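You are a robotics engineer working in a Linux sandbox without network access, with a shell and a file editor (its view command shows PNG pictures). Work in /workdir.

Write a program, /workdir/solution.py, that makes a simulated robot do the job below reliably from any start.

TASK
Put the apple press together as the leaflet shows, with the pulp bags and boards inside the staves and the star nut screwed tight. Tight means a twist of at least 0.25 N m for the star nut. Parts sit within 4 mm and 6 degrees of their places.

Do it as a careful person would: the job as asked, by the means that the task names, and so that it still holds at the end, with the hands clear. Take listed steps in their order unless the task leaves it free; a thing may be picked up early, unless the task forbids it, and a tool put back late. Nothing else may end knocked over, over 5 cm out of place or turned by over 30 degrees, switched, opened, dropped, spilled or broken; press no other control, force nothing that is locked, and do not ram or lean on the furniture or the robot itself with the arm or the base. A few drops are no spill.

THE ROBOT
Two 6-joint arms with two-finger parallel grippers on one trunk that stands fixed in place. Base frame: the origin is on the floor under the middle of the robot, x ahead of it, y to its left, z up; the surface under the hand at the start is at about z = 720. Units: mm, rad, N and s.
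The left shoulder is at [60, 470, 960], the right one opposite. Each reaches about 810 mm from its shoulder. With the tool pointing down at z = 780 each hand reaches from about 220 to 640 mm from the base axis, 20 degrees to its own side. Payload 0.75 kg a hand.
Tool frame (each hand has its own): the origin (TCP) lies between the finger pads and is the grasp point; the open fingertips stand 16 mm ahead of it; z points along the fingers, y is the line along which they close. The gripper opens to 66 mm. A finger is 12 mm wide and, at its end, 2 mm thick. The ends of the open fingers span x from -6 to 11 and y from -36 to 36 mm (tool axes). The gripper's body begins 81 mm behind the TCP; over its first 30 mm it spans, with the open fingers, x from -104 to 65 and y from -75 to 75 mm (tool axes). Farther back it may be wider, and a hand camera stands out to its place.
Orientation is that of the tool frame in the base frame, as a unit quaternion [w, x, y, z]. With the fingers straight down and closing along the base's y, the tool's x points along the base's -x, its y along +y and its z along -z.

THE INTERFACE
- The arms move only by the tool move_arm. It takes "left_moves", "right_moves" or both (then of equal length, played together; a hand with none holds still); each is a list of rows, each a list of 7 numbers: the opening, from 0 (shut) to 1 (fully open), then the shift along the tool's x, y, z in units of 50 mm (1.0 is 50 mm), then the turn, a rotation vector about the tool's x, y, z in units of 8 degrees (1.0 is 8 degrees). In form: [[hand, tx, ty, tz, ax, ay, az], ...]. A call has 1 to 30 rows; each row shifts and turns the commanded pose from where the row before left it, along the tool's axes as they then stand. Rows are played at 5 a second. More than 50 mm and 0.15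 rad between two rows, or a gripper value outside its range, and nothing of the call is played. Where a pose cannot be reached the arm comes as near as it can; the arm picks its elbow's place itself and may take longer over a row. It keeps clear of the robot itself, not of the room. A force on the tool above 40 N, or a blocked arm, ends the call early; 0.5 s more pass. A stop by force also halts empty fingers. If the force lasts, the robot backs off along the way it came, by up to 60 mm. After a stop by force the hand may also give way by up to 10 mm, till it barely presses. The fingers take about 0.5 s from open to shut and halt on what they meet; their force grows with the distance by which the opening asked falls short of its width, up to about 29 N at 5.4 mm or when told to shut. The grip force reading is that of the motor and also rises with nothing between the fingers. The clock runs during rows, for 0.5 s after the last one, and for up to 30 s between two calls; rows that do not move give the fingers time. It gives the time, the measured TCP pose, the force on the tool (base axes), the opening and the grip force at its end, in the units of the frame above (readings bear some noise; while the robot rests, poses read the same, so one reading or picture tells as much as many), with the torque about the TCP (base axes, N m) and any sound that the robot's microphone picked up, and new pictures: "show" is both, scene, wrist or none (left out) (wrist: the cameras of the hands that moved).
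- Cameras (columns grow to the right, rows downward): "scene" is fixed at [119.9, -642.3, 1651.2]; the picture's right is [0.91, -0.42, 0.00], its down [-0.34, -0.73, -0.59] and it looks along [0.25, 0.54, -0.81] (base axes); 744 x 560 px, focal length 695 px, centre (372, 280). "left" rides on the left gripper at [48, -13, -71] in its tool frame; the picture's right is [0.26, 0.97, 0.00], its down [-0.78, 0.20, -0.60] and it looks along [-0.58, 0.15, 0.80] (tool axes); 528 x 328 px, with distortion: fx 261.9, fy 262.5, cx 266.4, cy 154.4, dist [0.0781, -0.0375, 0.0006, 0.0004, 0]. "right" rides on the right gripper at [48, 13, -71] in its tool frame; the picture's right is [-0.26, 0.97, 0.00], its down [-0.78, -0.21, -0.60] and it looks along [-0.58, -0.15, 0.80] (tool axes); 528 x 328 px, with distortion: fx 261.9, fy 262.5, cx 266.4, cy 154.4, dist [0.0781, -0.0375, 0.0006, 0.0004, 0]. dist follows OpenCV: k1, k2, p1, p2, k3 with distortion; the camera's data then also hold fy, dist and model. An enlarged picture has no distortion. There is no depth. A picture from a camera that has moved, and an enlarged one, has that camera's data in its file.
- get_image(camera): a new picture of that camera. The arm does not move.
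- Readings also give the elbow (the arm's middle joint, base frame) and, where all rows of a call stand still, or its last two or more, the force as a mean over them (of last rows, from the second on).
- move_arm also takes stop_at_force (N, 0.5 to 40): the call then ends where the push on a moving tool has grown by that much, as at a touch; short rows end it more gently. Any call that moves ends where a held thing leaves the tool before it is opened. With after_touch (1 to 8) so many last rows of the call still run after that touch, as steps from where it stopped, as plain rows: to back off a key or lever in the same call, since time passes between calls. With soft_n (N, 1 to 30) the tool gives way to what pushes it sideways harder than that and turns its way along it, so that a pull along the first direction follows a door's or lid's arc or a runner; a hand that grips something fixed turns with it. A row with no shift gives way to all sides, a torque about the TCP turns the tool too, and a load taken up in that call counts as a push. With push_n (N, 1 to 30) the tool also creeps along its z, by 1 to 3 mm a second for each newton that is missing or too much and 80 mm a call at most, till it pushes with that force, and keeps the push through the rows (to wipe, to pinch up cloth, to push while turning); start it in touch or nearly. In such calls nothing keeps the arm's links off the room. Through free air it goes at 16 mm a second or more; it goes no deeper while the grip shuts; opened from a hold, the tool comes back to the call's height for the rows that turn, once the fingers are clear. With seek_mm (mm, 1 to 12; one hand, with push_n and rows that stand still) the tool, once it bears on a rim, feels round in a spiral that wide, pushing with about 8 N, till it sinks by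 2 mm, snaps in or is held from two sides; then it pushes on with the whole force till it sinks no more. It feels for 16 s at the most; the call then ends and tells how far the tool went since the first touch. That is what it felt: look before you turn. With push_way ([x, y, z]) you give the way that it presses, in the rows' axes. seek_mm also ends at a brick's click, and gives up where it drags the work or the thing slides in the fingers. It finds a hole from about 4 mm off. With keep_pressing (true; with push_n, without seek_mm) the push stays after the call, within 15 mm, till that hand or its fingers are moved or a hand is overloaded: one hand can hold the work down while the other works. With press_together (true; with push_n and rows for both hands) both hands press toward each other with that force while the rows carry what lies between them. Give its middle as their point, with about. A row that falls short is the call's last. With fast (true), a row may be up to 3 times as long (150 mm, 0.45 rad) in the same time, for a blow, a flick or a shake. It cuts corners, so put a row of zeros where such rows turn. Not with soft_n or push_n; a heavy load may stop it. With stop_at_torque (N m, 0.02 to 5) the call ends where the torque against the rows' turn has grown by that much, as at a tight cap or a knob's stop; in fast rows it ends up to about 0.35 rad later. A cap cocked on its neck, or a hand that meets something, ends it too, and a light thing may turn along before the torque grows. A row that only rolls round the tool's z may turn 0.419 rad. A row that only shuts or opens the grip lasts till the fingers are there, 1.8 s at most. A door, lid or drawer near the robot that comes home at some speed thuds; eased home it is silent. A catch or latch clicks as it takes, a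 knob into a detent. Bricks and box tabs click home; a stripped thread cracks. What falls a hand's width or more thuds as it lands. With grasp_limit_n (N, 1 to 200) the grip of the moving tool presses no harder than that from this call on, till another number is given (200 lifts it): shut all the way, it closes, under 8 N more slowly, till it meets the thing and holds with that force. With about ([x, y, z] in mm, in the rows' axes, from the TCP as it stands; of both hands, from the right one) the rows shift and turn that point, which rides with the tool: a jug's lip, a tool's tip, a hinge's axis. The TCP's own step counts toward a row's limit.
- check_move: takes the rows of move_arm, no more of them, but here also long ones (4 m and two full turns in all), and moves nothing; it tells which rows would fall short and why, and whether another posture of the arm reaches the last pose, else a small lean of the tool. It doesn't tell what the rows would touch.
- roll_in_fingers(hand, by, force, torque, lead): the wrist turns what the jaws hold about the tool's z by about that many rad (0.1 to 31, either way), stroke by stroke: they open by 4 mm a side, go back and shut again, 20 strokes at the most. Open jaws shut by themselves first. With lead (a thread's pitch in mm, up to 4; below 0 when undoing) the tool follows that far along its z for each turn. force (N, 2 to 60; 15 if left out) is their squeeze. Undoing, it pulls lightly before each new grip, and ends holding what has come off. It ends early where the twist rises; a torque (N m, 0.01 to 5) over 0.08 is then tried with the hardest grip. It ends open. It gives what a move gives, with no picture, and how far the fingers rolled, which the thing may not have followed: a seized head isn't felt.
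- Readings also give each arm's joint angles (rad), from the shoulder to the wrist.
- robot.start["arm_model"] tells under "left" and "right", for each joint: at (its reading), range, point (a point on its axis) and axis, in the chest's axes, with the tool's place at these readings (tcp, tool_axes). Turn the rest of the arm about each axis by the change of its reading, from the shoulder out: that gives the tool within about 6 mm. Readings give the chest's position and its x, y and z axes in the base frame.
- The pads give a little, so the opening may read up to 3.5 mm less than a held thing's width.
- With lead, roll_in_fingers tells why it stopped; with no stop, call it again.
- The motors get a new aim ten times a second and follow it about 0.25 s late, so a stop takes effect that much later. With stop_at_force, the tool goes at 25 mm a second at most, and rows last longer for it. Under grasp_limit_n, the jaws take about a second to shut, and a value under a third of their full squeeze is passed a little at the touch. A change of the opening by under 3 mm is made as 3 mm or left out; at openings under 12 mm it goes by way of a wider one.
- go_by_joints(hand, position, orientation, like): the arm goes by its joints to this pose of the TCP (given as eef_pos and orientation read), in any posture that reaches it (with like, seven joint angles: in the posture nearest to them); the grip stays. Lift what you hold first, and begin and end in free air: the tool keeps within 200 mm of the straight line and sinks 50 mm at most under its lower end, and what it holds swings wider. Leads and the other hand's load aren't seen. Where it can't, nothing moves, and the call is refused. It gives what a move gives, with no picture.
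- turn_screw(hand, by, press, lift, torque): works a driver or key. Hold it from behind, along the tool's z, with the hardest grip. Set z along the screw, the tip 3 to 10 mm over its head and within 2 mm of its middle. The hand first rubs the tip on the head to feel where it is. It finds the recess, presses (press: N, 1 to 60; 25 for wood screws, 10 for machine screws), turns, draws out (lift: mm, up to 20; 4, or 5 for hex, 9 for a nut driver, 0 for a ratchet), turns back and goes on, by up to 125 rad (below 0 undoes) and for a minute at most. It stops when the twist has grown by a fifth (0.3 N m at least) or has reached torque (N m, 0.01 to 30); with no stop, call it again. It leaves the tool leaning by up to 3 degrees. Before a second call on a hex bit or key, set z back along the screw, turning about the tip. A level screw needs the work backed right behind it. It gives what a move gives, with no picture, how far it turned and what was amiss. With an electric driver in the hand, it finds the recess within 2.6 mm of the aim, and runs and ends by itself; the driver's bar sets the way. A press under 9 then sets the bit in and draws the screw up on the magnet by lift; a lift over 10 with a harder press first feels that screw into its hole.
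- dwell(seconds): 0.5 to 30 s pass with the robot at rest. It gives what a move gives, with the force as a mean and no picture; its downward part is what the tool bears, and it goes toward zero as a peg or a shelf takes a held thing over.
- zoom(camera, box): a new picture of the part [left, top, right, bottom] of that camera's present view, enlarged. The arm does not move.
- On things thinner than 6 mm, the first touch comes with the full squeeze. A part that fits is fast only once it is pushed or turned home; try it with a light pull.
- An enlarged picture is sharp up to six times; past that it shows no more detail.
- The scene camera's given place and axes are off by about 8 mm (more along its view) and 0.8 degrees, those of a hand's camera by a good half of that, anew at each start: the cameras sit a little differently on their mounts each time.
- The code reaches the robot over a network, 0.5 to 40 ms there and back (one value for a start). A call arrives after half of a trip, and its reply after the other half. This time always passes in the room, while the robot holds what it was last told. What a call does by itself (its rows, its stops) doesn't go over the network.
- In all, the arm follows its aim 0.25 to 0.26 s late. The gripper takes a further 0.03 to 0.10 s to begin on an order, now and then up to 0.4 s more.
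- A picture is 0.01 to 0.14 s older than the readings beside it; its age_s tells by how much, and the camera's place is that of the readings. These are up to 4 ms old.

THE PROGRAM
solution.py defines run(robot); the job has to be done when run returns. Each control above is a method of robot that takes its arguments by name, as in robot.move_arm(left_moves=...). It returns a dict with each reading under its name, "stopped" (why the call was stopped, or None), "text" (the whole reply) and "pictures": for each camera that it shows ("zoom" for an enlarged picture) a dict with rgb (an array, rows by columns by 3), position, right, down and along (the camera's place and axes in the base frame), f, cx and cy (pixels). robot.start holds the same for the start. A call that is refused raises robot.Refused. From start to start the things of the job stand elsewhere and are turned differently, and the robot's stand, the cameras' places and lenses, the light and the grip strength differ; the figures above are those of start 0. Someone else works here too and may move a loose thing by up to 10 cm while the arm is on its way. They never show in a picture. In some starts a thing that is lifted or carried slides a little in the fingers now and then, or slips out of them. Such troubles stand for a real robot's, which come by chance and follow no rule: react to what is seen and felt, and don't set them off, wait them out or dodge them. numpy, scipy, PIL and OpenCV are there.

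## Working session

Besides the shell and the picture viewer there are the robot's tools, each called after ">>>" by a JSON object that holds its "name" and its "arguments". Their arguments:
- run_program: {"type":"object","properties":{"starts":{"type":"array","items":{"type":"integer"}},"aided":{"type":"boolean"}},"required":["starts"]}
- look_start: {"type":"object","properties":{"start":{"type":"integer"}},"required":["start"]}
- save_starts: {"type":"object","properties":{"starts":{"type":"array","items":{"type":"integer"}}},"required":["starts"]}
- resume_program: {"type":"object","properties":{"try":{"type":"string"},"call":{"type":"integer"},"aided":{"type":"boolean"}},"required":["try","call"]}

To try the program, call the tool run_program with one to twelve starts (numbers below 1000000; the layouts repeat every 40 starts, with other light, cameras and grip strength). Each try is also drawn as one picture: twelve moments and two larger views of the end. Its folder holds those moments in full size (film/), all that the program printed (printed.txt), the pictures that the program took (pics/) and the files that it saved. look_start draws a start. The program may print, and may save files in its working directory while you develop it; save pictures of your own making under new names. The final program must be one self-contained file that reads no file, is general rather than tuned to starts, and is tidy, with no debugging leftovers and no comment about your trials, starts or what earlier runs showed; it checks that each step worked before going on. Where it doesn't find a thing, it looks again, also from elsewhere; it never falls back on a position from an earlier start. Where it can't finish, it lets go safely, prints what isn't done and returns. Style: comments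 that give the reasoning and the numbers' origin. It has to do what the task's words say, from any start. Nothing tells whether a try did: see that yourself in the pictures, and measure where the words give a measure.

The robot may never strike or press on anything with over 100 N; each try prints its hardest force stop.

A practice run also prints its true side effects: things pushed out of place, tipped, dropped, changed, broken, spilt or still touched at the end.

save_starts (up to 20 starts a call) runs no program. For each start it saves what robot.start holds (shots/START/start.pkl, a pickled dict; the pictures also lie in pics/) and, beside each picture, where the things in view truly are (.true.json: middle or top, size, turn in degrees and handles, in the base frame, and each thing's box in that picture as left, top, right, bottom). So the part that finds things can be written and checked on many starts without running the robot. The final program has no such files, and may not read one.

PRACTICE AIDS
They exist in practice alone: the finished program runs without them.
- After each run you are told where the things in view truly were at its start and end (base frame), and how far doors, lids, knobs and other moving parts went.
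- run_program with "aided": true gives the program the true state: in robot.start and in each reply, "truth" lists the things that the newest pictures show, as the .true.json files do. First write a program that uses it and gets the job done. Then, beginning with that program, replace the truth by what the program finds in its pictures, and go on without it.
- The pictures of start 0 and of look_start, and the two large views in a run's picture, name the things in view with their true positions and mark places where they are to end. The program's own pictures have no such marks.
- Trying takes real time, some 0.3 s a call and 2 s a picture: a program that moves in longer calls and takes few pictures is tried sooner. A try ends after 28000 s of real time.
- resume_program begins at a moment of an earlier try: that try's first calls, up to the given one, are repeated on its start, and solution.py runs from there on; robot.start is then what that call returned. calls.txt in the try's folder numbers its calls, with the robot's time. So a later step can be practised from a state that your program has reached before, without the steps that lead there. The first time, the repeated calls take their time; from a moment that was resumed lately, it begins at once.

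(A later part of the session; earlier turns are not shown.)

View /tmp/v.png

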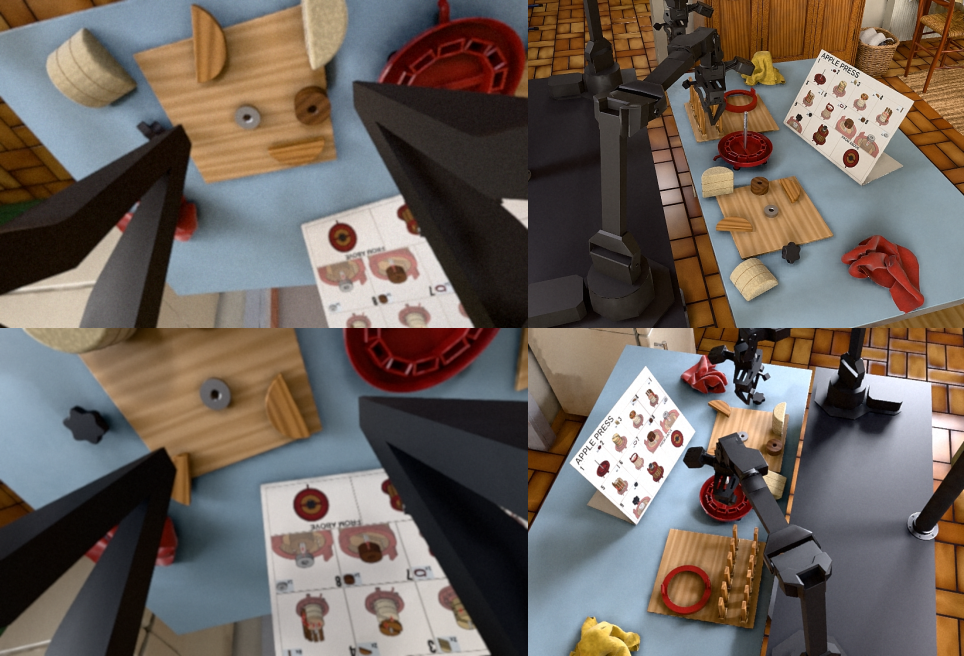

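```bash
cd /workdir; wc -l src/*.py; cat src/p10_geometry.py src/p15_bodies.py src/p20_kinematics.py
```

```text
    99 src/p10_geometry.py
   165 src/p15_bodies.py
    73 src/p20_kinematics.py
   124 src/p30_shapes.py
   128 src/p40_belief.py
   302 src/p45_pictures.py
   227 src/p50_arm.py
   157 src/p60_cell.py
    73 src/p65_search.py
   157 src/p70_grasps.py
   331 src/p72_survey.py
   138 src/p74_plans.py
   262 src/p75_hands.py
   201 src/p90_job.py
  2437 total
import copy
import math
from functools import cached_property
import numpy as np
import cv2
from scipy import ndimage
from scipy.spatial.transform import Rotation

# ---------------------------------------------------------------- geometry
# A pose is a 4 x 4 matrix, in mm.  Angles are in rad unless a name says deg.

X, Y, Z = np.eye(3)
rad = math.radians


def unit(v):
    return np.asarray(v, float) / np.linalg.norm(v)


def rot(v):
    """Rotation matrix of a rotation vector."""
    x, y, z = (float(c) for c in v)
    a = math.sqrt(x * x + y * y + z * z)
    if a < 1e-12:
        return np.eye(3)
    k = np.array([[0, -z, y], [z, 0, -x], [-y, x, 0]]) / a
    return np.eye(3) + math.sin(a) * k + (1 - math.cos(a)) * k @ k


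def rotvec(R):
    return Rotation.from_matrix(R[:3, :3]).as_rotvec()


def pose(p=(0, 0, 0), R=None):
    T = np.eye(4)
    T[:3, 3] = p
    if R is not None:
        T[:3, :3] = R
    return T


def shift(x=0.0, y=0.0, z=0.0):
    return pose((x, y, z))


def turn(axis, angle):
    return pose(R=rot(axis * angle))


def inv(T):
    return pose(-T[:3, :3].T @ T[:3, 3], T[:3, :3].T)


def apply(T, points):
    return np.asarray(points, float) @ T[:3, :3].T + T[:3, 3]


def nudged(T, d):
    """T shifted by d[:3] and turned by d[3:] about its own origin, in the outer axes."""
    return pose(T[:3, 3] + d[:3], rot(d[3:]) @ T[:3, :3])


def difference(A, B):
    """The six numbers that nudge B onto A."""
    return np.r_[A[:3, 3] - B[:3, 3], rotvec(A[:3, :3] @ B[:3, :3].T)]


def apart(A, B):
    """Distance (mm) and angle (degrees) between two poses."""
    d = difference(A, B)
    return np.linalg.norm(d[:3]), math.degrees(np.linalg.norm(d[3:]))


def heading(T):
    return math.atan2(T[1, 0], T[0, 0])


def lean(T):
    """Degrees between a pose's z axis and the vertical."""
    return math.degrees(math.acos(np.clip(T[2, 2], -1, 1)))


def wrap(angle, period=2 * math.pi):
    return (angle + period / 2) % period - period / 2


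def skew(v):
    return np.array([[0, -v[2], v[1]], [v[2], 0, -v[0]], [-v[1], v[0], 0]])


def adjoint(T):
    """Takes a small motion (shift, turn) in a pose's own axes to the same motion about the outer origin."""
    R = T[:3, :3]
    return np.block([[R, skew(T[:3, 3]) @ R], [np.zeros((3, 3)), R]])


def moved(T, d):
    """T after the small motion d (shift, turn) in its own axes."""
    return T @ pose(d[:3], rot(d[3:6]))


# ------------------------------------------------------------------ bodies

def loft(rings, closed=False):
    """Four-cornered faces between successive rings of points (each counterclockwise, bottom up)."""
    a = np.array(rings, float)
    if not closed:
        first, last = (np.broadcast_to(r.mean(0), r.shape)[None] for r in (a[0], a[-1]))
        a = np.concatenate([first, a, last])
    else:
        a = np.concatenate([a, a[:1]])
    b = np.roll(a, -1, 1)
    return np.stack([a[:-1], b[:-1], b[1:], a[1:]], 2).reshape(-1, 4, 3)


def ring(outline, z):
    outline = np.asarray(outline, float)
    return np.c_[outline, np.full(len(outline), z)]


def circle(r, n=32):
    a = np.arange(n) * 2 * math.pi / n
    return r * np.c_[np.cos(a), np.sin(a)]


def oblong(x0, x1, y0, y1):
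    return np.array([[x1, y0], [x1, y1], [x0, y1], [x0, y0]], float)


def rectangle(dx, dy):
    return oblong(-dx / 2, dx / 2, -dy / 2, dy / 2)


def lathe(profile, n=32, closed=False):
    return loft([ring(circle(r, n), z) for r, z in profile], closed)


def prism(outline, z0, z1):
    return loft([ring(outline, z0), ring(outline, z1)])


def box(x0, x1, y0, y1, z0, z1):
    return prism(oblong(x0, x1, y0, y1), z0, z1)


def face_normals(quads):
    """Unit normals of the faces that have an area, and which those are."""
    normals = np.cross(quads[:, 2] - quads[:, 0], quads[:, 3] - quads[:, 1])
    size = np.linalg.norm(normals, axis=1)
    return normals[size > 1e-6] / size[size > 1e-6, None], size > 1e-6


class Mesh:
    """What a camera sees of a rigid thing: its faces, and points along its edges with the two faces at each.

    Its sharp edges are in truth rounded off with the radius `rounding`.  Those inside its outline are often
    faint, so they count only for the share `relief`.
    """

    def __init__(self, *solids, spacing=3.0, rounding=0.0, relief=0.6):
        quads, self.relief = np.concatenate(solids), relief
        self.normals, real = face_normals(quads)
        self.quads = quads[real]
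        owner = np.concatenate([np.full(len(s), k) for k, s in enumerate(solids)])[real]
        self.corners = np.unique(self.quads.reshape(-1, 3), axis=0)
        self.middle = (self.corners.min(0) + self.corners.max(0)) / 2
        self.radius = np.linalg.norm(self.corners - self.middle, axis=1).max()
        waiting, samples = {}, []
        for face, quad in enumerate(np.round(self.quads, 4) + 0.0):
            for a, b in zip(quad, np.roll(quad, -1, 0)):
                other = waiting.pop((owner[face], b.tobytes(), a.tobytes()), None)
                length = np.linalg.norm(b - a)
                if other is None:
                    waiting[owner[face], a.tobytes(), b.tobytes()] = face
                elif length > 0.3 and self.normals[face] @ self.normals[other] < 0.9999:
                    n = max(1, round(length / spacing))
                    samples += [[*(a + (b - a) * (k + 0.5) / n), *((b - a) / length), length / n,
                                 *self.normals[face], *self.normals[other]] for k in range(n)]
        s = np.array(samples)
        self.points, self.tangents, self.lengths = s[:, :3], s[:, 3:6], s[:, 6]
        self.side_a, self.side_b = s[:, 7:10], s[:, 10:]
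        # Faces that meet at under 32 degrees stand for a smooth surface: they show only as an outline.
        self.sharp = (self.side_a * self.side_b).sum(1) < 0.85
        both = self.side_a + self.side_b
        self.outward = both / (np.linalg.norm(both, axis=1, keepdims=True) + 1e-9)
        self.rounding = rounding * self.sharp[:, None]
        self.cores = self.points - self.rounding * both / np.maximum((both ** 2).sum(1, keepdims=True) / 2, 0.5)

    def edges_from(self, eye):
        """Indices of the edge points that face an eye, and whether each lies on the outline."""
        a, b = (((eye - self.points) * side).sum(1) > 0 for side in (self.side_a, self.side_b))
        shown = np.flatnonzero((a != b) | (self.sharp & a))
        return shown, (a != b)[shown]

    def rounded(self, index, outer, eye):
        """Where those edge points seem to be: an outline runs where the view grazes the rounding."""
        grazing = np.cross(self.tangents[index], self.points[index] - eye)
        grazing *= (np.sign((grazing * self.outward[index]).sum(1)) / (np.linalg.norm(grazing, axis=1) + 1e-9))[:, None]
        return self.cores[index] + self.rounding[index] * np.where(outer[:, None], grazing, self.outward[index])


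def hidden(points, bodies):
    """Which points (seen from the origin) lie behind a face of one of the (body, pose) pairs."""
    out = np.zeros(len(points), bool)
    rays = points.astype(np.float32)
    lengths = np.linalg.norm(points, axis=1)
    for body, T in bodies:
        middle = apply(T, body.middle)
        along = np.clip(points @ middle / lengths, 0, lengths)
        near = np.flatnonzero((middle @ middle - 2 * along * (points @ middle) / lengths + along ** 2
                               < body.radius ** 2) & ~out)
        if len(near):
            quads, normals = apply(T, body.quads), body.normals @ T[:3, :3].T
            level = (normals * quads[:, 0]).sum(1)
            quads, normals, level = (a[level < 0] for a in (quads, normals, level))
            sides = np.cross(np.roll(quads, -1, 1), quads).astype(np.float32)
            hit = normals.astype(np.float32) @ rays[near].T < (level - 0.15)[:, None]
            for k in range(4):
                hit &= sides[:, k] @ rays[near].T >= 0
            out[near] = hit.any(0)
    return out


def directions(vectors, most):
    """Up to `most` distinct directions among the vectors, the longest first."""
    kept = []
    for v in sorted(vectors, key=lambda v: -v @ v):
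        if v @ v > 1e-6 and len(kept) < most and all(abs(unit(v) @ k) < 0.999 for k in kept):
            kept.append(unit(v))
    return np.array(kept)


class Solid(Mesh):
    """A convex piece of a thing or of the robot, for working out clearances."""

    def __init__(self, quads):
        super().__init__(quads, spacing=1000.0)
        self.axes = directions(self.normals, 30)
        self.edges = directions(self.tangents * self.lengths[:, None], 7)


class Placed:
    """Solids at their poses, with upright boxes round them to pass over the distant ones quickly."""

    def __init__(self, pairs):
        self.pairs = pairs
        self.corners = [apply(T, s.corners) for s, T in pairs]
        self.low = np.array([c.min(0) for c in self.corners]).reshape(-1, 3)
        self.high = np.array([c.max(0) for c in self.corners]).reshape(-1, 3)

    def gap(self, other, enough):
        """The least distance to another set (below 0: overlap), or `enough` if it is more than that."""
        boxes = np.maximum(self.low[:, None] - other.high, other.low - self.high[:, None]).max(2)
        for i, j in zip(*np.nonzero(boxes < enough)):
            (a, A), (b, B) = self.pairs[i], other.pairs[j]
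            # Two convex solids are parted along a face's normal or across two edges, if at all.
            u, v = a.edges @ A[:3, :3].T, b.edges @ B[:3, :3].T
            across = (u[:, None, [1, 2, 0]] * v[:, [2, 0, 1]] - u[:, None, [2, 0, 1]] * v[:, [1, 2, 0]]).reshape(-1, 3)
            across /= np.sqrt((across ** 2).sum(1, keepdims=True)) + 1e-9
            axes = np.concatenate([a.axes @ A[:3, :3].T, b.axes @ B[:3, :3].T, across]).T
            p, q = self.corners[i] @ axes, other.corners[j] @ axes
            parted = np.maximum(p.min(0) - q.max(0), q.min(0) - p.max(0))[(axes ** 2).sum(0) > 0.9].max()
            enough = min(enough, max(parted, boxes[i, j]))
        return enough


# -------------------------------------------------------------- kinematics
# Link lengths and ranges are those of robot.start["arm_model"], turned back to zero angles.
# Joints: waist, shoulder, elbow, forearm roll, wrist pitch, tool roll.  The left arm's three
# roll axes point the other way; `sign` is -1 for it and +1 for the right arm.

LINKS = np.array([[0, 0, 0], [0, 0, 0], [59.55, 0, 300], [0, 0, 200], [0, 0, 100], [0, 0, 104.7]])
TCP_BEYOND_ROLL = 95.0
WRIST_TO_TCP = 199.7
Q_LOW = np.array([-1.9, -1.2, 0.42, -2.6, 0.22, -2.93])     # inside the ranges, and off the stretched
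Q_HIGH = np.array([1.9, 1.17, 2.9, 2.6, 2.1, 2.93])         # elbow and the straight wrist
# (link, kg, centre of mass): typical of this class of arm; only the proportions matter.
MASSES = [(1, 0.79, (21, 0, 226)), (2, 0.32, (0, 0, 106)), (3, 0.41, (0, 0, 51)),
          (4, 0.12, (-10, 0, 47)), (5, 0.84, (-17, 0, 5))]


def shoulder(sign):
    return np.array([60.0, -470.0 * sign, 960.0])


def link_frames(sign, q):
    """Poses of the six links and, last, of the tool, for angles of shape (..., 6)."""
    q = np.asarray(q, float)
    T = pose(shoulder(sign))
    frames = []
    for j in range(6):
        a, b, angle = (0, 1, sign * q[..., j]) if j in (0, 3, 5) else (2, 0, q[..., j])
        step = np.tile(pose(LINKS[j]), q.shape[:-1] + (1, 1))
        step[..., a, a] = step[..., b, b] = np.cos(angle)
        step[..., b, a] = np.sin(angle)
        step[..., a, b] = -np.sin(angle)
        T = T @ step
        frames.append(T)
    return frames + [T @ shift(z=TCP_BEYOND_ROLL)]


def forward(sign, q):
    return link_frames(sign, q)[-1]


def joint_twists(sign, q):
    """6 x 6: the tool's twist about the base origin (shift, turn) for a unit turn of each joint."""
    frames = link_frames(sign, q)
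    axes = [sign * F[:3, 2] if j in (0, 3, 5) else F[:3, 1] for j, F in enumerate(frames[:6])]
    return np.array([np.r_[skew(F[:3, 3]) @ a, a] for F, a in zip(frames, axes)]).T


def weight_torques(sign, q):
    """Torque (N m) of the arm's own weight about each joint."""
    frames, twists = link_frames(sign, q), joint_twists(sign, q)
    torques = np.zeros(6)
    for link, kg, centre in MASSES:
        x, y, _ = apply(frames[link], centre)
        torques[:link + 1] -= 9.81e-3 * kg * (twists[2] + y * twists[3] - x * twists[4])[:link + 1]
    return torques


def inverse(sign, T):
    """Joint angles (elbow up, wrist bent down) for tool poses of shape (..., 4, 4)."""
    w = T[..., :3, 3] - WRIST_TO_TCP * T[..., :3, 2] - shoulder(sign)
    upper, crank = math.hypot(59.55, 300), math.atan2(59.55, 300)
    bend = np.arccos(np.clip(((w ** 2).sum(-1) - upper ** 2 - 300 ** 2) / (600 * upper), -1, 1))
    q = np.zeros(w.shape[:-1] + (6,))
    q[..., 0] = sign * np.arctan2(w[..., 1], w[..., 0])
    q[..., 1] = (np.arctan2(np.hypot(w[..., 0], w[..., 1]), w[..., 2]) - crank
                 - np.arctan2(300 * np.sin(bend), upper + 300 * np.cos(bend)))
    q[..., 2] = bend + crank
    M = np.swapaxes(link_frames(sign, q)[2][..., :3, :3], -1, -2) @ T[..., :3, :3]
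    q[..., 3] = sign * np.arctan2(M[..., 1, 2], M[..., 0, 2])
    q[..., 4] = np.arccos(np.clip(M[..., 2, 2], -1, 1))
    q[..., 5] = sign * np.arctan2(M[..., 2, 1], -M[..., 2, 0])
    return q
```

```bash
cd /workdir; cat src/p50_arm.py src/p60_cell.py
```

```text
# -------------------------------------------------------------------- arms

COUNT = 2 * math.pi / 4096      # the joints' readings come in these steps
# How far the links may truly stand from the readings: for good (rad), by their weight (rad per N m),
# changing as the arm moves (rad), and all together (mm).  These make up the "some millimetres and
# 2 to 6 degrees" of the robot's description.
OFFSET_DOUBT = np.radians([1.2, 1.0, 1.0, 3.0, 2.2, 3.0])
SAG_DOUBT = np.radians([0, 0.03, 0.04, 0.35, 0.25, 0])
PLAY_DOUBT = np.array([0.7, 0.8, 0.9, 1.5, 1.5, 1.5]) * 1e-3
BASE_DOUBT = np.array([3.5, 3.5, 3.0])
# How far a joint stops short of its command (rad), measured by moving each way in free air: friction,
# the friction that comes with the load (per N m), and the give under the load (per N m).
FRICTION = np.array([2.0, 4.0, 8.0, 4.0, 4.0, 2.0]) * 1e-3
LOAD_FRICTION = np.array([0, 1.25, 0, 0, 0, 0]) * 1e-3
DROOP = np.array([0, 2.5, 1.8, 9.0, 9.0, 0]) * 1e-3
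ROW_MM, ROW_RAD = 50.0, rad(8)      # the units of a row


class Interrupted(Exception):
    """A move of this arm was ended early by the robot."""

    def __init__(self, arm, why):
        super().__init__(why)
        self.arm = arm


def read_joints(reply, name):
    return np.round(np.delete(reply[name + "_joint angles"], 2) / COUNT) * COUNT


def eased(length):
    """Fractions of a way of `length` full rows, one for each row, starting and ending slowly."""
    n = 1
    while True:
        k = np.arange(n)
        steps = np.minimum(1, np.minimum((k + 1) / 2.5, (n - k) / 3.5))
        if steps.sum() >= length:
            return np.cumsum(steps) / steps.sum()
        n += 1


class Arm:
    """One arm: where it truly is, and how to bring it to a true pose in spite of its soft joints."""

    def __init__(self, robot, belief, name):
        self.robot, self.belief, self.name = robot, belief, name
        self.sign = 1 if name == "right" else -1
        self.errors = np.zeros(27)          # offset, sag, play and rounding of each joint; shift of the whole arm
        self.doubt = np.r_[OFFSET_DOUBT, SAG_DOUBT, PLAY_DOUBT, [0.3 * COUNT] * 6, BASE_DOUBT]
        self.block = belief.join(self, self.doubt)
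        self.reading = self.aim = self.goal = read_joints(robot.start, name)
        self.command = forward(self.sign, self.aim)
        self.width, self.opening = robot.start[name + "_width"], FULL_OPENING
        self.reply, self.cached = robot.start, None
        self.load, self.gripped = None, 0.0     # what it holds, and the opening read on taking that
        self.way = np.zeros(6)              # -1 to 1: which way each joint last went
        self.trim = np.zeros((2, 6))        # what the lag was lately seen to be beyond the above, each way
        self.camera = Camera(belief, name, robot.start["pictures"][name], self)

    # Where it is.

    def correct(self, d):
        self.errors = self.errors + d
        self.cached = None

    def bend(self, q):
        """True joint angles less their readings, near the posture q."""
        offset, sag, play = self.errors[:18].reshape(3, 6)
        return offset + sag * weight_torques(self.sign, q) + play

    def frames_at(self, q):
        return [shift(*self.errors[24:]) @ F for F in link_frames(self.sign, q)]

    def tool_at(self, q):
        return shift(*self.errors[24:]) @ forward(self.sign, q)

    def joints_for(self, T):
        return inverse(self.sign, shift(*-self.errors[24:]) @ T)

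    def state(self):
        if self.cached is None:
            q = self.reading + self.bend(self.reading) + self.errors[18:24]
            self.cached = q, self.tool_at(q)
        return self.cached

    @property
    def q(self):
        return self.state()[0]

    @property
    def tool(self):
        return self.state()[1]

    T = tool        # as the carrier of a thing

    def twist(self):
        """How the tool's motion about the base origin depends on the errors."""
        J = joint_twists(self.sign, self.q)
        A = np.zeros((6, len(self.belief.P)))
        A[:, self.block] = np.hstack([J, J * weight_torques(self.sign, self.reading), J, J, np.eye(6, 3)])
        return A

    def arrive(self, reading):
        """Take new joint readings; what was learnt of play and rounding fades with the way gone."""
        travel = np.abs(reading - self.reading)
        keep = np.r_[np.ones(12), np.exp(-(travel + 0.1 * travel.sum()) / 0.5), [travel.sum() < 1e-9] * 6, 1, 1, 1]
        self.belief.fade(self.block, keep, self.doubt)
        self.errors = self.errors * keep
        self.reading, self.cached = reading, None

    def solids(self, q=None, opening=None):
        return arm_solids(self.frames_at(self.q if q is None else q), self.width if opening is None else opening)

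    def with_load(self, q):
        """The solids of the arm in the posture q, and of what it holds."""
        return self.solids(q) + (self.load.solids(self.tool_at(q) @ self.load.local) if self.load else [])

    # How it is moved.

    def lag(self, q, way):
        load = weight_torques(self.sign, q)
        usual = way * (FRICTION + LOAD_FRICTION * np.abs(load)) - DROOP * load
        return usual + self.trim[0] * (1 - way) / 2 + self.trim[1] * (1 + way) / 2

    def take(self, reply):
        self.reply, self.width = reply, reply[self.name + "_width"]
        self.arrive(read_joints(reply, self.name))

    def anchor(self):
        """Rows count from the commanded pose, which no reading tells; go_by_joints sets it outright."""
        self.way = np.zeros(6)
        self.trim -= self.trim.mean(0)      # what both ways share is the command's drift, which ends here
        self.aim = self.reading + self.lag(self.reading, self.way)
        T = self.command = forward(self.sign, self.aim)
        x, y, z, w = Rotation.from_matrix(T[:3, :3]).as_quat().tolist()
        self.take(self.robot.go_by_joints(hand=self.name, position=T[:3, 3].tolist(), orientation=[w, x, y, z],
                                          like=np.insert(self.aim, 2, 0).tolist()))
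        self.goal = self.reading

    def rows_to(self, aim):
        """Rows that take the command to these joint angles.  They count to three decimals only."""
        mm, deg = apart(self.command, forward(self.sign, aim))
        if mm > 48 or deg > 8.3:
            return self.rows_to((self.aim + aim) / 2) + self.rows_to(aim)
        step = inv(self.command) @ forward(self.sign, aim)
        row = np.round(np.r_[step[:3, 3] / ROW_MM, rotvec(step) / ROW_RAD], 3)
        self.aim, self.command = aim, moved(self.command, row * np.repeat([ROW_MM, ROW_RAD], 3))
        return [[self.opening / FULL_OPENING] + row.tolist()]

    def rows_through(self, path):
        """Rows for true joint angles, one set a row; each command leads by the joint's expected lag."""
        rows = []
        for q in path:
            goal = q - self.bend(q)
            self.way = np.clip(self.way + (goal - self.goal) / 1e-3, -1, 1)
            self.goal = goal
            rows += self.rows_to(goal + self.lag(goal, self.way))
        return rows

    def send(self, rows, **options):
        for k in range(0, len(rows), 30):
            self.take(self.robot.move_arm(**{self.name + "_moves": rows[k:k + 30]}, **options))
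            if self.reply["stopped"]:
                why = self.reply["stopped"]
                self.anchor()
                raise Interrupted(self, why)

    def follow(self, path, gain=0.5, **options):
        """Go through true joint angles.  That share (`gain`) of the lag left over is allowed for from then on."""
        gone = np.ptp([self.goal + self.bend(self.goal)] + list(path), axis=0) > 4e-3
        self.send(self.rows_through(path), **options)
        miss = np.clip(self.goal - self.reading, -0.012, 0.012) * gone
        for side, way in zip(self.trim, (-1, 1)):
            side += gain * miss * np.where(self.way * way > 0, 1, 0.3)

    def leg(self, q0, q1, speed=1.0):
        """Joint angles, a row apart, straight from q0 to q1."""
        frames = forward(self.sign, np.linspace(q0, q1, 7))
        steps = np.array([apart(a, b) for a, b in zip(frames, frames[1:])]).max(0) * 6
        length = max(steps[0] / 44, steps[1] / 7.8, np.abs(q1 - q0).max() / 0.16)
        return list(q0 + eased(length / speed)[:, None] * (q1 - q0))

    def through(self, postures):
        return [q for a, b in zip(postures, postures[1:]) for q in self.leg(a, b, 0.8 if self.load else 1.0)]

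    def line(self, A, B, speed=1.0):
        """Joint angles, a row apart, that take the tool straight from pose A to pose B."""
        mm, deg = apart(A, B)
        d = difference(B, A)
        return list(self.joints_for(np.array([nudged(A, d * s) for s in eased(max(mm / 44, deg / 7.8) / speed)])))

    def glide(self, *poses, speed=0.5, **options):
        """Take the tool straight through these poses."""
        poses = [self.tool_at(self.goal + self.bend(self.goal))] + list(poses)
        self.follow([q for A, B in zip(poses, poses[1:]) for q in self.line(A, B, speed)], **options)

    def home_in(self, T, onward):
        """Come to pose T once more, every joint from the side that leads on to the pose `onward`.

        A joint that turns back stands still for a while and then slips, so all first draw back together.
        """
        q = self.joints_for(T)
        ahead = self.joints_for(onward) - q
        back = np.where(ahead < 0, 1, -1) * np.maximum(np.abs(ahead) * 8 / apart(T, onward)[0], 5e-3)
        self.follow([q + share * back for share in (1, 1, 0.55, 0.2, 0, 0)])

    def nudge(self, *shifts, **options):
        """Shift the command by each of these from where it is now (base axes).  In touch, its lead is a push."""
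        T = forward(self.sign, self.aim)
        self.send([row for s in shifts for row in self.rows_to(inverse(self.sign, pose(s) @ T))], **options)
        self.goal = self.reading

    def set_opening(self, mm):
        self.opening = min(mm, FULL_OPENING)
        self.send(self.rows_to(self.aim))

    def pinch(self, width):
        """Shut the fingers.  Returns whether they hold something that wide (they give, so it reads a little less)."""
        self.opening = 0
        self.send(self.rows_to(self.aim) * 3)
        return -5 < self.width - width < 3

    @property
    def dropped(self):
        return self.load is not None and self.width < self.gripped - 5


# ------------------------------------------------------------ the work cell

class Stuck(Exception):
    """A step could not be done; the text says which."""


TABLE_TOP = Solid(box(-400, 1400, -1200, 1200, TABLE - 100, TABLE))
STAND = Solid(box(-400, 170, -620, 620, 0, 835))            # what the arms are bolted to
# Till the things are found, all the room that they and the leaflet could fill is kept out of.
UNEXPLORED = [Solid(box(200, 1400, -800, 800, TABLE, TABLE + SPINDLE_TOP + 15)),
              Solid(box(580, 1400, -500, 500, TABLE, TABLE + 330))]
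# Loose things may be moved unseen, and there is clutter.  None of it is higher than this.
HEADROOM = TABLE + 110
HOME = np.array([0.0, -0.65, 2.1, 0.0, 1.45, 0.0])           # drawn in over the stand, out of the other arm's way


def reachable(q, margin=0.0):
    return ((q > Q_LOW + margin) & (q < Q_HIGH - margin)).all(-1)


def effort(q0, q1):
    """About the seconds that a move between two postures takes."""
    return (np.abs(q1 - q0) * [2.5, 2.5, 2.0, 1.3, 1.3, 1.3]).max(-1)


class Cell:
    """The robot and what it believes to be around it: looking, and moving without touching anything."""

    def __init__(self, robot):
        self.robot, self.belief = robot, Belief()
        self.arms = [Arm(robot, self.belief, name) for name in ("left", "right")]
        self.scene = Camera(self.belief, "scene", robot.start["pictures"]["scene"])
        self.cameras = [self.scene] + [arm.camera for arm in self.arms]
        self.things, self.unexplored = [], UNEXPLORED
        self.random = np.random.default_rng(0)

    def other(self, arm):
        return self.arms[arm is self.arms[0]]

    def add(self, kind, T, doubt):
        self.things.append(Thing(self.belief, kind, T, doubt))
        return self.things[-1]

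    def all_of(self, kind):
        return [t for t in self.things if t.kind is kind]

    # Moving.

    def obstacles(self, arm, but=()):
        """All that this arm and its load must not touch; with no arm, all that is not the robot's or in its hands."""
        pairs = [(s, np.eye(4)) for s in [TABLE_TOP, STAND] + self.unexplored]
        pairs += [s for thing in self.things if thing not in but and thing.holder is None for s in thing.solids()]
        return Placed(pairs + (self.other(arm).with_load(self.other(arm).q) if arm else []))

    def route(self, arm, q0, q1, margin=18.0):
        """Postures that lead from q0 to q1 by straight, free legs: the quickest of some detours, or None."""
        obstacles = self.obstacles(arm)
        ends = [Placed(arm.with_load(q)) for q in (q0, q1)]
        gaps = [end.gap(obstacles, margin) for end in ends]

        def free(a, b):
            n = int(effort(a, b) / 0.07) + 1
            for k in sorted(range(1, n + 1), key=lambda k: -(k & -k)):       # coarse to fine
                q = a + (b - a) * k / n
                solids = Placed(arm.with_load(q))
                # Where an end lies low, or closer to something than the margin, the way may too, near that end.
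                height = min(end.low[:, 2].min() - 8 + 0.7 * np.linalg.norm((solids.low - end.low)[0, :2])
                             for end in ends)
                need = min([margin] + [g - 1.5 + 25 * effort(q, end) for g, end in zip(gaps, (q0, q1))])
                if solids.low[:, 2].min() < min(height, HEADROOM) or solids.gap(obstacles, margin) < need:
                    return False
            return True

        lift = np.array([0, -1, 0, 0, 0, 0])
        ways = [[]] + [[(q0 + q1) / 2 + h * lift] for h in (0.1, 0.2, 0.35, 0.5)]
        ways += [[q0 + h * lift, q1 + h * lift] for h in (0.1, 0.2, 0.35, 0.55)]
        ways += [[q0 + (q1 - q0) * s + self.random.normal(size=6) * [0.3, 0.25, 0.3, 0.4, 0.4, 0.4] + 0.2 * lift
                  for s in shares] for shares in [(0.5,), (0.1, 0.9)] * 40]
        ways = [[q0] + way + [q1] for way in ways if all(reachable(q) for q in way)]
        for way in sorted(ways, key=lambda w: sum(effort(a, b) + 0.5 for a, b in zip(w, w[1:]))):
            if all(free(a, b) for a, b in zip(way, way[1:])):
                return way
        return None

    def go(self, arm, q):
        """Go to a posture; the other arm draws back first if it is in the way."""
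        way, other = self.route(arm, arm.q, q), self.other(arm)
        if way is None and other.load is None and effort(other.q, HOME) > 0.2:
            other.follow(other.through(self.route(other, other.q, HOME) or []))
            way = self.route(arm, arm.q, q)
        way = way or self.route(arm, arm.q, q, 8.0)
        if way is None:
            raise Stuck(f"the {arm.name} arm finds no free way")
        arm.follow(arm.through(way))

    # Looking.

    def robot_solids(self):
        solids = self.arms[0].solids() + self.arms[1].solids() + [(STAND, np.eye(4))]
        return solids + [(LIMBS[0], a.frames_at(a.q)[0]) for a in self.arms]

    def bodies(self, but=()):
        return [(t.kind.mesh, t.T) for t in self.things if t not in but and t.kind is not MAT]

    def picture(self, camera, points=None, border=12.0):
        """A new picture, enlarged (six times at most) to these points and `border` mm round them."""
        low, high = np.zeros(2), camera.size.astype(float)
        if points is not None:
            seen = apply(inv(camera.T), points)
            seen = seen[seen[:, 2] > 20]
            if len(seen):
                uv = seen[:, :2] / seen[:, 2:] * camera.f + camera.centre
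                pad = border * camera.f / np.median(seen[:, 2])
                low, high = np.clip(uv.min(0) - pad, 0, high), np.clip(uv.max(0) + pad, 0, high)
        size = camera.size * np.clip(((high - low) / camera.size).max(), 1 / 6, 1)
        corner = np.clip((low + high - size) / 2, 0, camera.size - size)
        reply = self.robot.zoom(camera=camera.name, box=np.round(np.r_[corner, corner + size]).astype(int).tolist())
        return Picture(camera, reply["pictures"]["zoom"], self.robot_solids())

    def fit(self, thing, pictures):
        return Fit(thing, pictures, self.bodies(but=[thing]))

    def in_sight(self, T, camera, points, bodies):
        """The share of the points that this camera would see from pose T."""
        view = inv(T)
        seen = apply(view, points)
        uv = seen[:, :2] / np.maximum(seen[:, 2:], 1) * camera.f + camera.centre
        inside = (seen[:, 2] > 40) & ((uv > 12) & (uv < camera.size - 12)).all(1)
        return np.mean(inside & ~hidden(seen, [(body, view @ at) for body, at in bodies]))

    def viewpoint(self, arm, points, distance, elevation=(35, 88), cost=None, share=0.8, but=(), avoid=None,
                  screens=None):
        """A free posture whose camera sees the points from within these distances (mm) and elevations (deg)."""
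        n, camera = 1500, arm.camera
        azimuth, up = self.random.uniform(-math.pi, math.pi, n), np.radians(self.random.uniform(*elevation, n))
        along = -np.c_[np.cos(up) * np.cos(azimuth), np.cos(up) * np.sin(azimuth), np.sin(up)]
        right = np.cross(along, self.random.normal(size=(n, 3)))
        right /= np.linalg.norm(right, axis=1, keepdims=True)
        T = np.tile(np.eye(4), (n, 1, 1))
        T[:, :3, :3] = np.stack([right, np.cross(along, right), along], 2)
        T[:, :3, 3] = np.mean(points, 0) - along * self.random.uniform(*distance, (n, 1))
        # The fingers stand in the picture's lower part, so the points are put above its middle.
        T = T @ turn(X, rad(-6 if arm.width > 50 else -21))
        q = arm.joints_for(T @ inv(camera.mount))
        T, q = T[reachable(q, 0.1)], q[reachable(q, 0.1)]
        costs = effort(arm.q, q) + (cost(T, q) if cost else 0)
        obstacles = self.obstacles(arm)
        bodies = self.bodies(but) + (screens or self.other(arm).solids()) + [(STAND, np.eye(4))]
        for k in np.argsort(costs)[:150]:
            solids = Placed(arm.with_load(q[k]))
            if (solids.low[:, 2].min() > HEADROOM and solids.gap(obstacles, 25) >= 25
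                    and (avoid is None or solids.gap(avoid, 45) >= 45)
                    and self.in_sight(T[k], camera, points, bodies + solids.pairs[:2]) >= share):
                return q[k]
        return None
```

```bash
cd /workdir; cat src/p30_shapes.py src/p40_belief.py
```

```text
# ------------------------------------------------------------------ shapes
# Sizes are those of the parts themselves, measured in calibrated close-up pictures.  A part's origin
# is the middle of its underside as it stands in the finished press (the pan's: on the table).

TABLE = 720.0           # table top, from the robot's description
BOARD_TOP = 729.0       # the parts are laid out on and beside two 9 mm work boards
FLOOR = 30.0            # the pan's floor, over the table
POCKET_RADIUS = 61.0    # twelve pockets, every 30 degrees from the rib
POCKET_TOP = 48.5
SPINDLE_TOP = 180.0
STAVE_LENGTH = 120.0
PITCH = 2.0             # of the spindle's thread


class Kind:
    """A sort of thing: its look (mesh, colour), the convex solids that it fills, and the ways it can lie.

    Each of `rests` is (turn about x, turn about z before that, turn after which it looks the same), in degrees.
    The mesh is true to about `vague` mm, which no number of edges in a picture can make up for.
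    """

    def __init__(self, name, colour, rests, faces, solids=None, vague=0.3, **look):
        self.name, self.colour, self.vague = name, colour, vague
        self.mesh = Mesh(*faces, **look)
        self.solids = [Solid(s) for s in (faces if solids is None else solids)]
        self.rests = []
        for over, round_z, period in rests:
            T = turn(X, rad(over)) @ turn(Z, rad(round_z))
            x, y, _ = apply(T, self.mesh.middle)
            self.rests.append((shift(-x, -y, -apply(T, self.mesh.corners)[:, 2].min()) @ T, rad(period)))


def half_round(r, flat, n):
    a = np.linspace(math.asin(flat / r), math.pi - math.asin(flat / r), n)
    return r * np.c_[np.cos(a), np.sin(a)]


def bored_disc(r, height):
    return lathe([(r, 0), (r, height), (8.7, height), (6.7, height - 2), (6.7, 0)], 32, closed=True)


def fence(inner, outer, z0, z1):
    return loft([ring(outer, z0), ring(outer, z1), ring(inner, z1), ring(inner, z0)], closed=True)


def pan_kind():
    """Its rib lies along x and its spout points along -y; what is drawn of it looks the same every 30 degrees."""
    pocket = fence(rectangle(10.5, 22.5), rectangle(17.5, 29.6), FLOOR, POCKET_TOP)
    faces = [lathe([(87, 24), (91.2, 45.8), (90.7, 45.8), (84.5, FLOOR)], 48),
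             lathe([(6, FLOOR), (6, SPINDLE_TOP - 1), (5, SPINDLE_TOP)], 16)]
    faces += [apply(turn(Z, rad(30 * k)) @ shift(POCKET_RADIUS), pocket) for k in range(12)]
    solids = [lathe([(94, 0), (94, POCKET_TOP)], 16), lathe([(6.2, FLOOR), (6.2, SPINDLE_TOP)], 12),
              box(-8, 8, -116, -90, 0, 40)]
    return Kind("pan", "red", [(0, 0, 30)], faces, solids, vague=0.15)


LUGS = [box(x - 3.5, x + 3.5, -12.5, 12.5, 20, 45) for x in (66, -66)]


def hoop_kind():
    """A skirt that goes round the staves, a rim that lies on them, and two lugs on its x axis."""
    band = lathe([(72.5, 0), (72.5, 20), (55, 20), (55, 17), (69, 17), (69, 0)], 48, closed=True)
    sectors = [apply(turn(Z, rad(30 * k)), prism([[73, -19.5], [73, 19.5], [54, 14.5], [54, -14.5]], 0, 20))
               for k in range(12)]
    return Kind("hoop", "red", [(0, 0, 180)], [band] + LUGS, sectors + LUGS, vague=0.4)


def nut_kind():
    a = np.arange(36) * rad(10)
    star = ((24.5 + 3.7 * np.cos(6 * a)) * np.array([np.cos(a), np.sin(a)])).T
    hub = lathe([(14, 0), (14, 14)], 16)
    return Kind("nut", "black", [(0, 0, 60), (180, 0, 60), (90, 0, 360), (53, 0, 360)],
                [prism(star, 14, 28), hub], [prism(star[::6], 14, 28), hub], vague=0.6, spacing=2.0, relief=0.15)


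PAN, HOOP, NUT = pan_kind(), hoop_kind(), nut_kind()
STAVE = Kind("stave", "oak", [(90, 90, 180), (90, 0, 180)], [box(-5, 5, -11, 11, 0, STAVE_LENGTH)],
             vague=0.2, spacing=2.5, rounding=1.5)
BAG = Kind("bag", "cream", [(0, 0, 360), (90, 0, 180)], [prism(half_round(50, 9, 21), 0, 85)],
           [prism(half_round(50, 9, 11), 0, 85)], vague=0.6, rounding=4.0)
BOARD = Kind("board", "oak", [(0, 0, 360)], [prism(half_round(52, 8, 21), 0, 16)],
             [prism(half_round(52, 8, 11), 0, 16)], rounding=1.2)
BLOCK = Kind("block", "walnut", [(0, 0, 1), (90, 0, 180)], [bored_disc(28, 28.5)], [prism(circle(28, 16), 0, 28.5)])
WASHER = Kind("washer", "grey", [(0, 0, 1)], [bored_disc(21, 12)], [prism(circle(21, 16), 0, 12)])

# The staves wait in two rows of six sockets.
SOCKETS = [shift(x, y) for x in (-31, 31) for y in range(-110, 111, 44)]
RACK = Kind("rack", "oak", [(0, 0, 180)], [apply(T, STAVE.mesh.quads) for T in SOCKETS], spacing=5.0, rounding=1.5)
TRAY = Kind("rack's board", "beech", [], [apply(T, fence(rectangle(13, 26), rectangle(19, 32), 0, 10)) for T in SOCKETS],
            [box(-60, 250, -135, 135, TABLE - BOARD_TOP, 0), box(-41, -21, -127, 127, 0, 11),
             box(21, 41, -127, 127, 0, 11)], spacing=6.0)
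MAT = Kind("work board", "beech", [(0, 0, 90)], [prism(rectangle(270, 270), 0, BOARD_TOP - TABLE)], spacing=6.0)
# An A3 card that leans back by 30 degrees on a foot.
LEAFLET = Kind("leaflet", "white", [(0, 0, 360)],
               [loft([ring(oblong(x - 2, x + 2, -211, 211), z) for x, z in ((0, 0), (147, 257))])],
               [loft([ring(oblong(-4, 195, -214, 214), 0), ring(oblong(143, 153, -214, 214), 260)])], spacing=10.0)


def finger(side):
    sections = [(-75, -21, 21, 6, 27), (-43, -27, 27, 5, 27), (16, -2, 8, 0, 1.5)]     # z, x from, to, y from, to
    return Solid(loft([ring(oblong(x0, x1, *sorted((side * y0, side * y1))), z) for z, x0, x1, y0, y1 in sections]))


FULL_OPENING = 66.0
FINGERS = [finger(1), finger(-1)]
# In the tool's axes: the fingers' rail, the gripper's body, and the housings on either side of it.
PALM = [Solid(b) for b in (box(-20, 20, -75, 75, -100, -73), box(-40, 30, -38, 38, -175, -90),
                           box(-118, -30, -24, 24, -140, -92))]
CAMERA_HOUSING = Solid(box(20, 63, -27, 27, -100, -72))
# In the axes of the links: turret, upper arm, the two halves of the forearm, wrist.
LIMBS = [Solid(b) for b in (box(-50, 50, -62, 62, -127, 35), box(-30, 75, -52, 52, 0, 325),
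                            box(-30, 30, -50, 50, -20, 200), box(-30, 30, -38, 38, 0, 115),
                            box(-25, 25, -36, 36, -20, 50))]


def hand_solids(T, opening):
    fingers = [(f, T @ shift(y=side * opening / 2)) for f, side in zip(FINGERS, (1, -1))]
    return fingers + [(s, T) for s in PALM + [CAMERA_HOUSING]]


def arm_solids(frames, opening):
    return hand_solids(frames[-1], opening) + list(zip(LIMBS[1:], frames[1:]))


# ------------------------------------------------------------------ belief
# The arms and cameras are some millimetres and degrees from where they read, anew at each start, while a
# stave has under a millimetre of play in its pocket.  So one Kalman filter holds the errors of both arms,
# all three cameras and every thing, and each picture of anything known corrects them all.

class Belief:
    """Covariance of all errors.  Each owner keeps its own values and takes corrections by correct()."""

    def __init__(self):
        self.P = np.zeros((0, 0))
        self.owners = []

    def join(self, owner, spread):
        n = len(self.P)
        self.P = np.pad(self.P, (0, len(spread)))
        self.owners.append(owner)
        block = slice(n, n + len(spread))
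        self.restart(block, np.diag(np.square(spread)))
        return block

    def restart(self, block, covariance):
        self.P[block, :] = self.P[:, block] = 0
        self.P[block, block] = covariance

    def fade(self, block, keep, spread):
        """Keep so much of what is known of these errors; the rest is drawn anew."""
        self.P[block, :] *= keep[:, None]
        self.P[:, block] *= keep
        self.P[block, block] += np.diag(np.square(spread) * (1 - keep ** 2))

    def learn(self, A, noise, H, b):
        """Take in evidence (information H, gradient b) on the quantities A @ errors + noise."""
        PA = self.P @ A.T
        gain = PA @ np.linalg.inv(np.eye(len(b)) + H @ (A @ PA + noise))
        self.P -= gain @ H @ PA.T
        self.P = (self.P + self.P.T) / 2
        correction = gain @ b
        for owner in self.owners:
            owner.correct(correction[owner.block])


def spread(mm, deg):
    """Six standard deviations, from one or three each for shift and turn."""
    return np.r_[np.broadcast_to(mm, 3), np.radians(np.broadcast_to(deg, 3))]


class Thing:
    """A thing in the room.  If a hand or the pan carries it, `local` is its pose in that one's axes."""

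    def __init__(self, belief, kind, T, doubt):
        self.belief, self.kind, self.local, self.carrier = belief, kind, T, None
        self.block = belief.join(self, doubt)
        self.seat = None

    @property
    def T(self):
        return self.local if self.carrier is None else self.carrier.T @ self.local

    @property
    def holder(self):
        """The arm that holds it, if any."""
        return None if isinstance(self.carrier, Thing) else self.carrier

    def correct(self, d):
        self.local = moved(self.local, d)

    def put(self, T, doubt, carrier=None):
        """Believe it anew at T, give or take `doubt` (six deviations in its own axes, about its middle)."""
        self.carrier = carrier
        self.local = T if carrier is None else inv(carrier.T) @ T
        self.belief.restart(self.block, 0)
        self.loosen(doubt, shift(*self.kind.mesh.middle))

    def relabel(self, S):
        """Move its axes by S, as between two poses in which it looks the same."""
        A, P = adjoint(inv(S)), self.belief.P
        self.local = self.local @ S
        P[self.block] = A @ P[self.block]
        P[:, self.block] = P[:, self.block] @ A.T

    def loosen(self, doubt, about):
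        """Allow that it has moved by `doubt` in the frame `about`, which is given in its own axes."""
        A = adjoint(about) * doubt
        self.belief.P[self.block, self.block] += A @ A.T

    def twist(self):
        """How its motion about the base origin depends on the errors."""
        A = np.zeros((6, len(self.belief.P))) if self.carrier is None else self.carrier.twist()
        A[:, self.block] = adjoint(self.T)
        return A

    def solids(self, T=None):
        T = self.T if T is None else T
        return [(s, T) for s in self.kind.solids]


def camera_pose(picture):
    u, _, v = np.linalg.svd(np.array([picture["right"], picture["down"], picture["along"]], float).T)
    return pose(picture["position"], u @ v)


class Camera:
    """The scene camera, or that of an arm (then `mount` is its pose in the tool's axes)."""

    def __init__(self, belief, name, picture, arm=None):
        self.belief, self.name, self.arm = belief, name, arm
        self.mount = camera_pose(picture) if arm is None else inv(arm.tool) @ camera_pose(picture)
        self.f, self.centre = picture["f"], np.array([picture["cx"], picture["cy"]], float)
        self.size = np.array(picture["rgb"].shape[1::-1])
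        self.scale, self.cast = 0.0, None
        # The mounts' errors as the robot's description gives them, and a little on the focal length.
        self.doubt = np.r_[spread((8, 8, 14), 0.9) if arm is None else spread((3.5, 3.5, 7), 0.4), 0.003]
        self.block = belief.join(self, self.doubt)

    @property
    def T(self):
        return self.mount if self.arm is None else self.arm.tool @ self.mount

    def correct(self, d):
        self.mount = moved(self.mount, d)
        self.scale += d[6]

    def twist(self):
        A = np.zeros((6, len(self.belief.P))) if self.arm is None else self.arm.twist()
        A[:, self.block.start:self.block.stop - 1] = adjoint(self.T)
        return A
```

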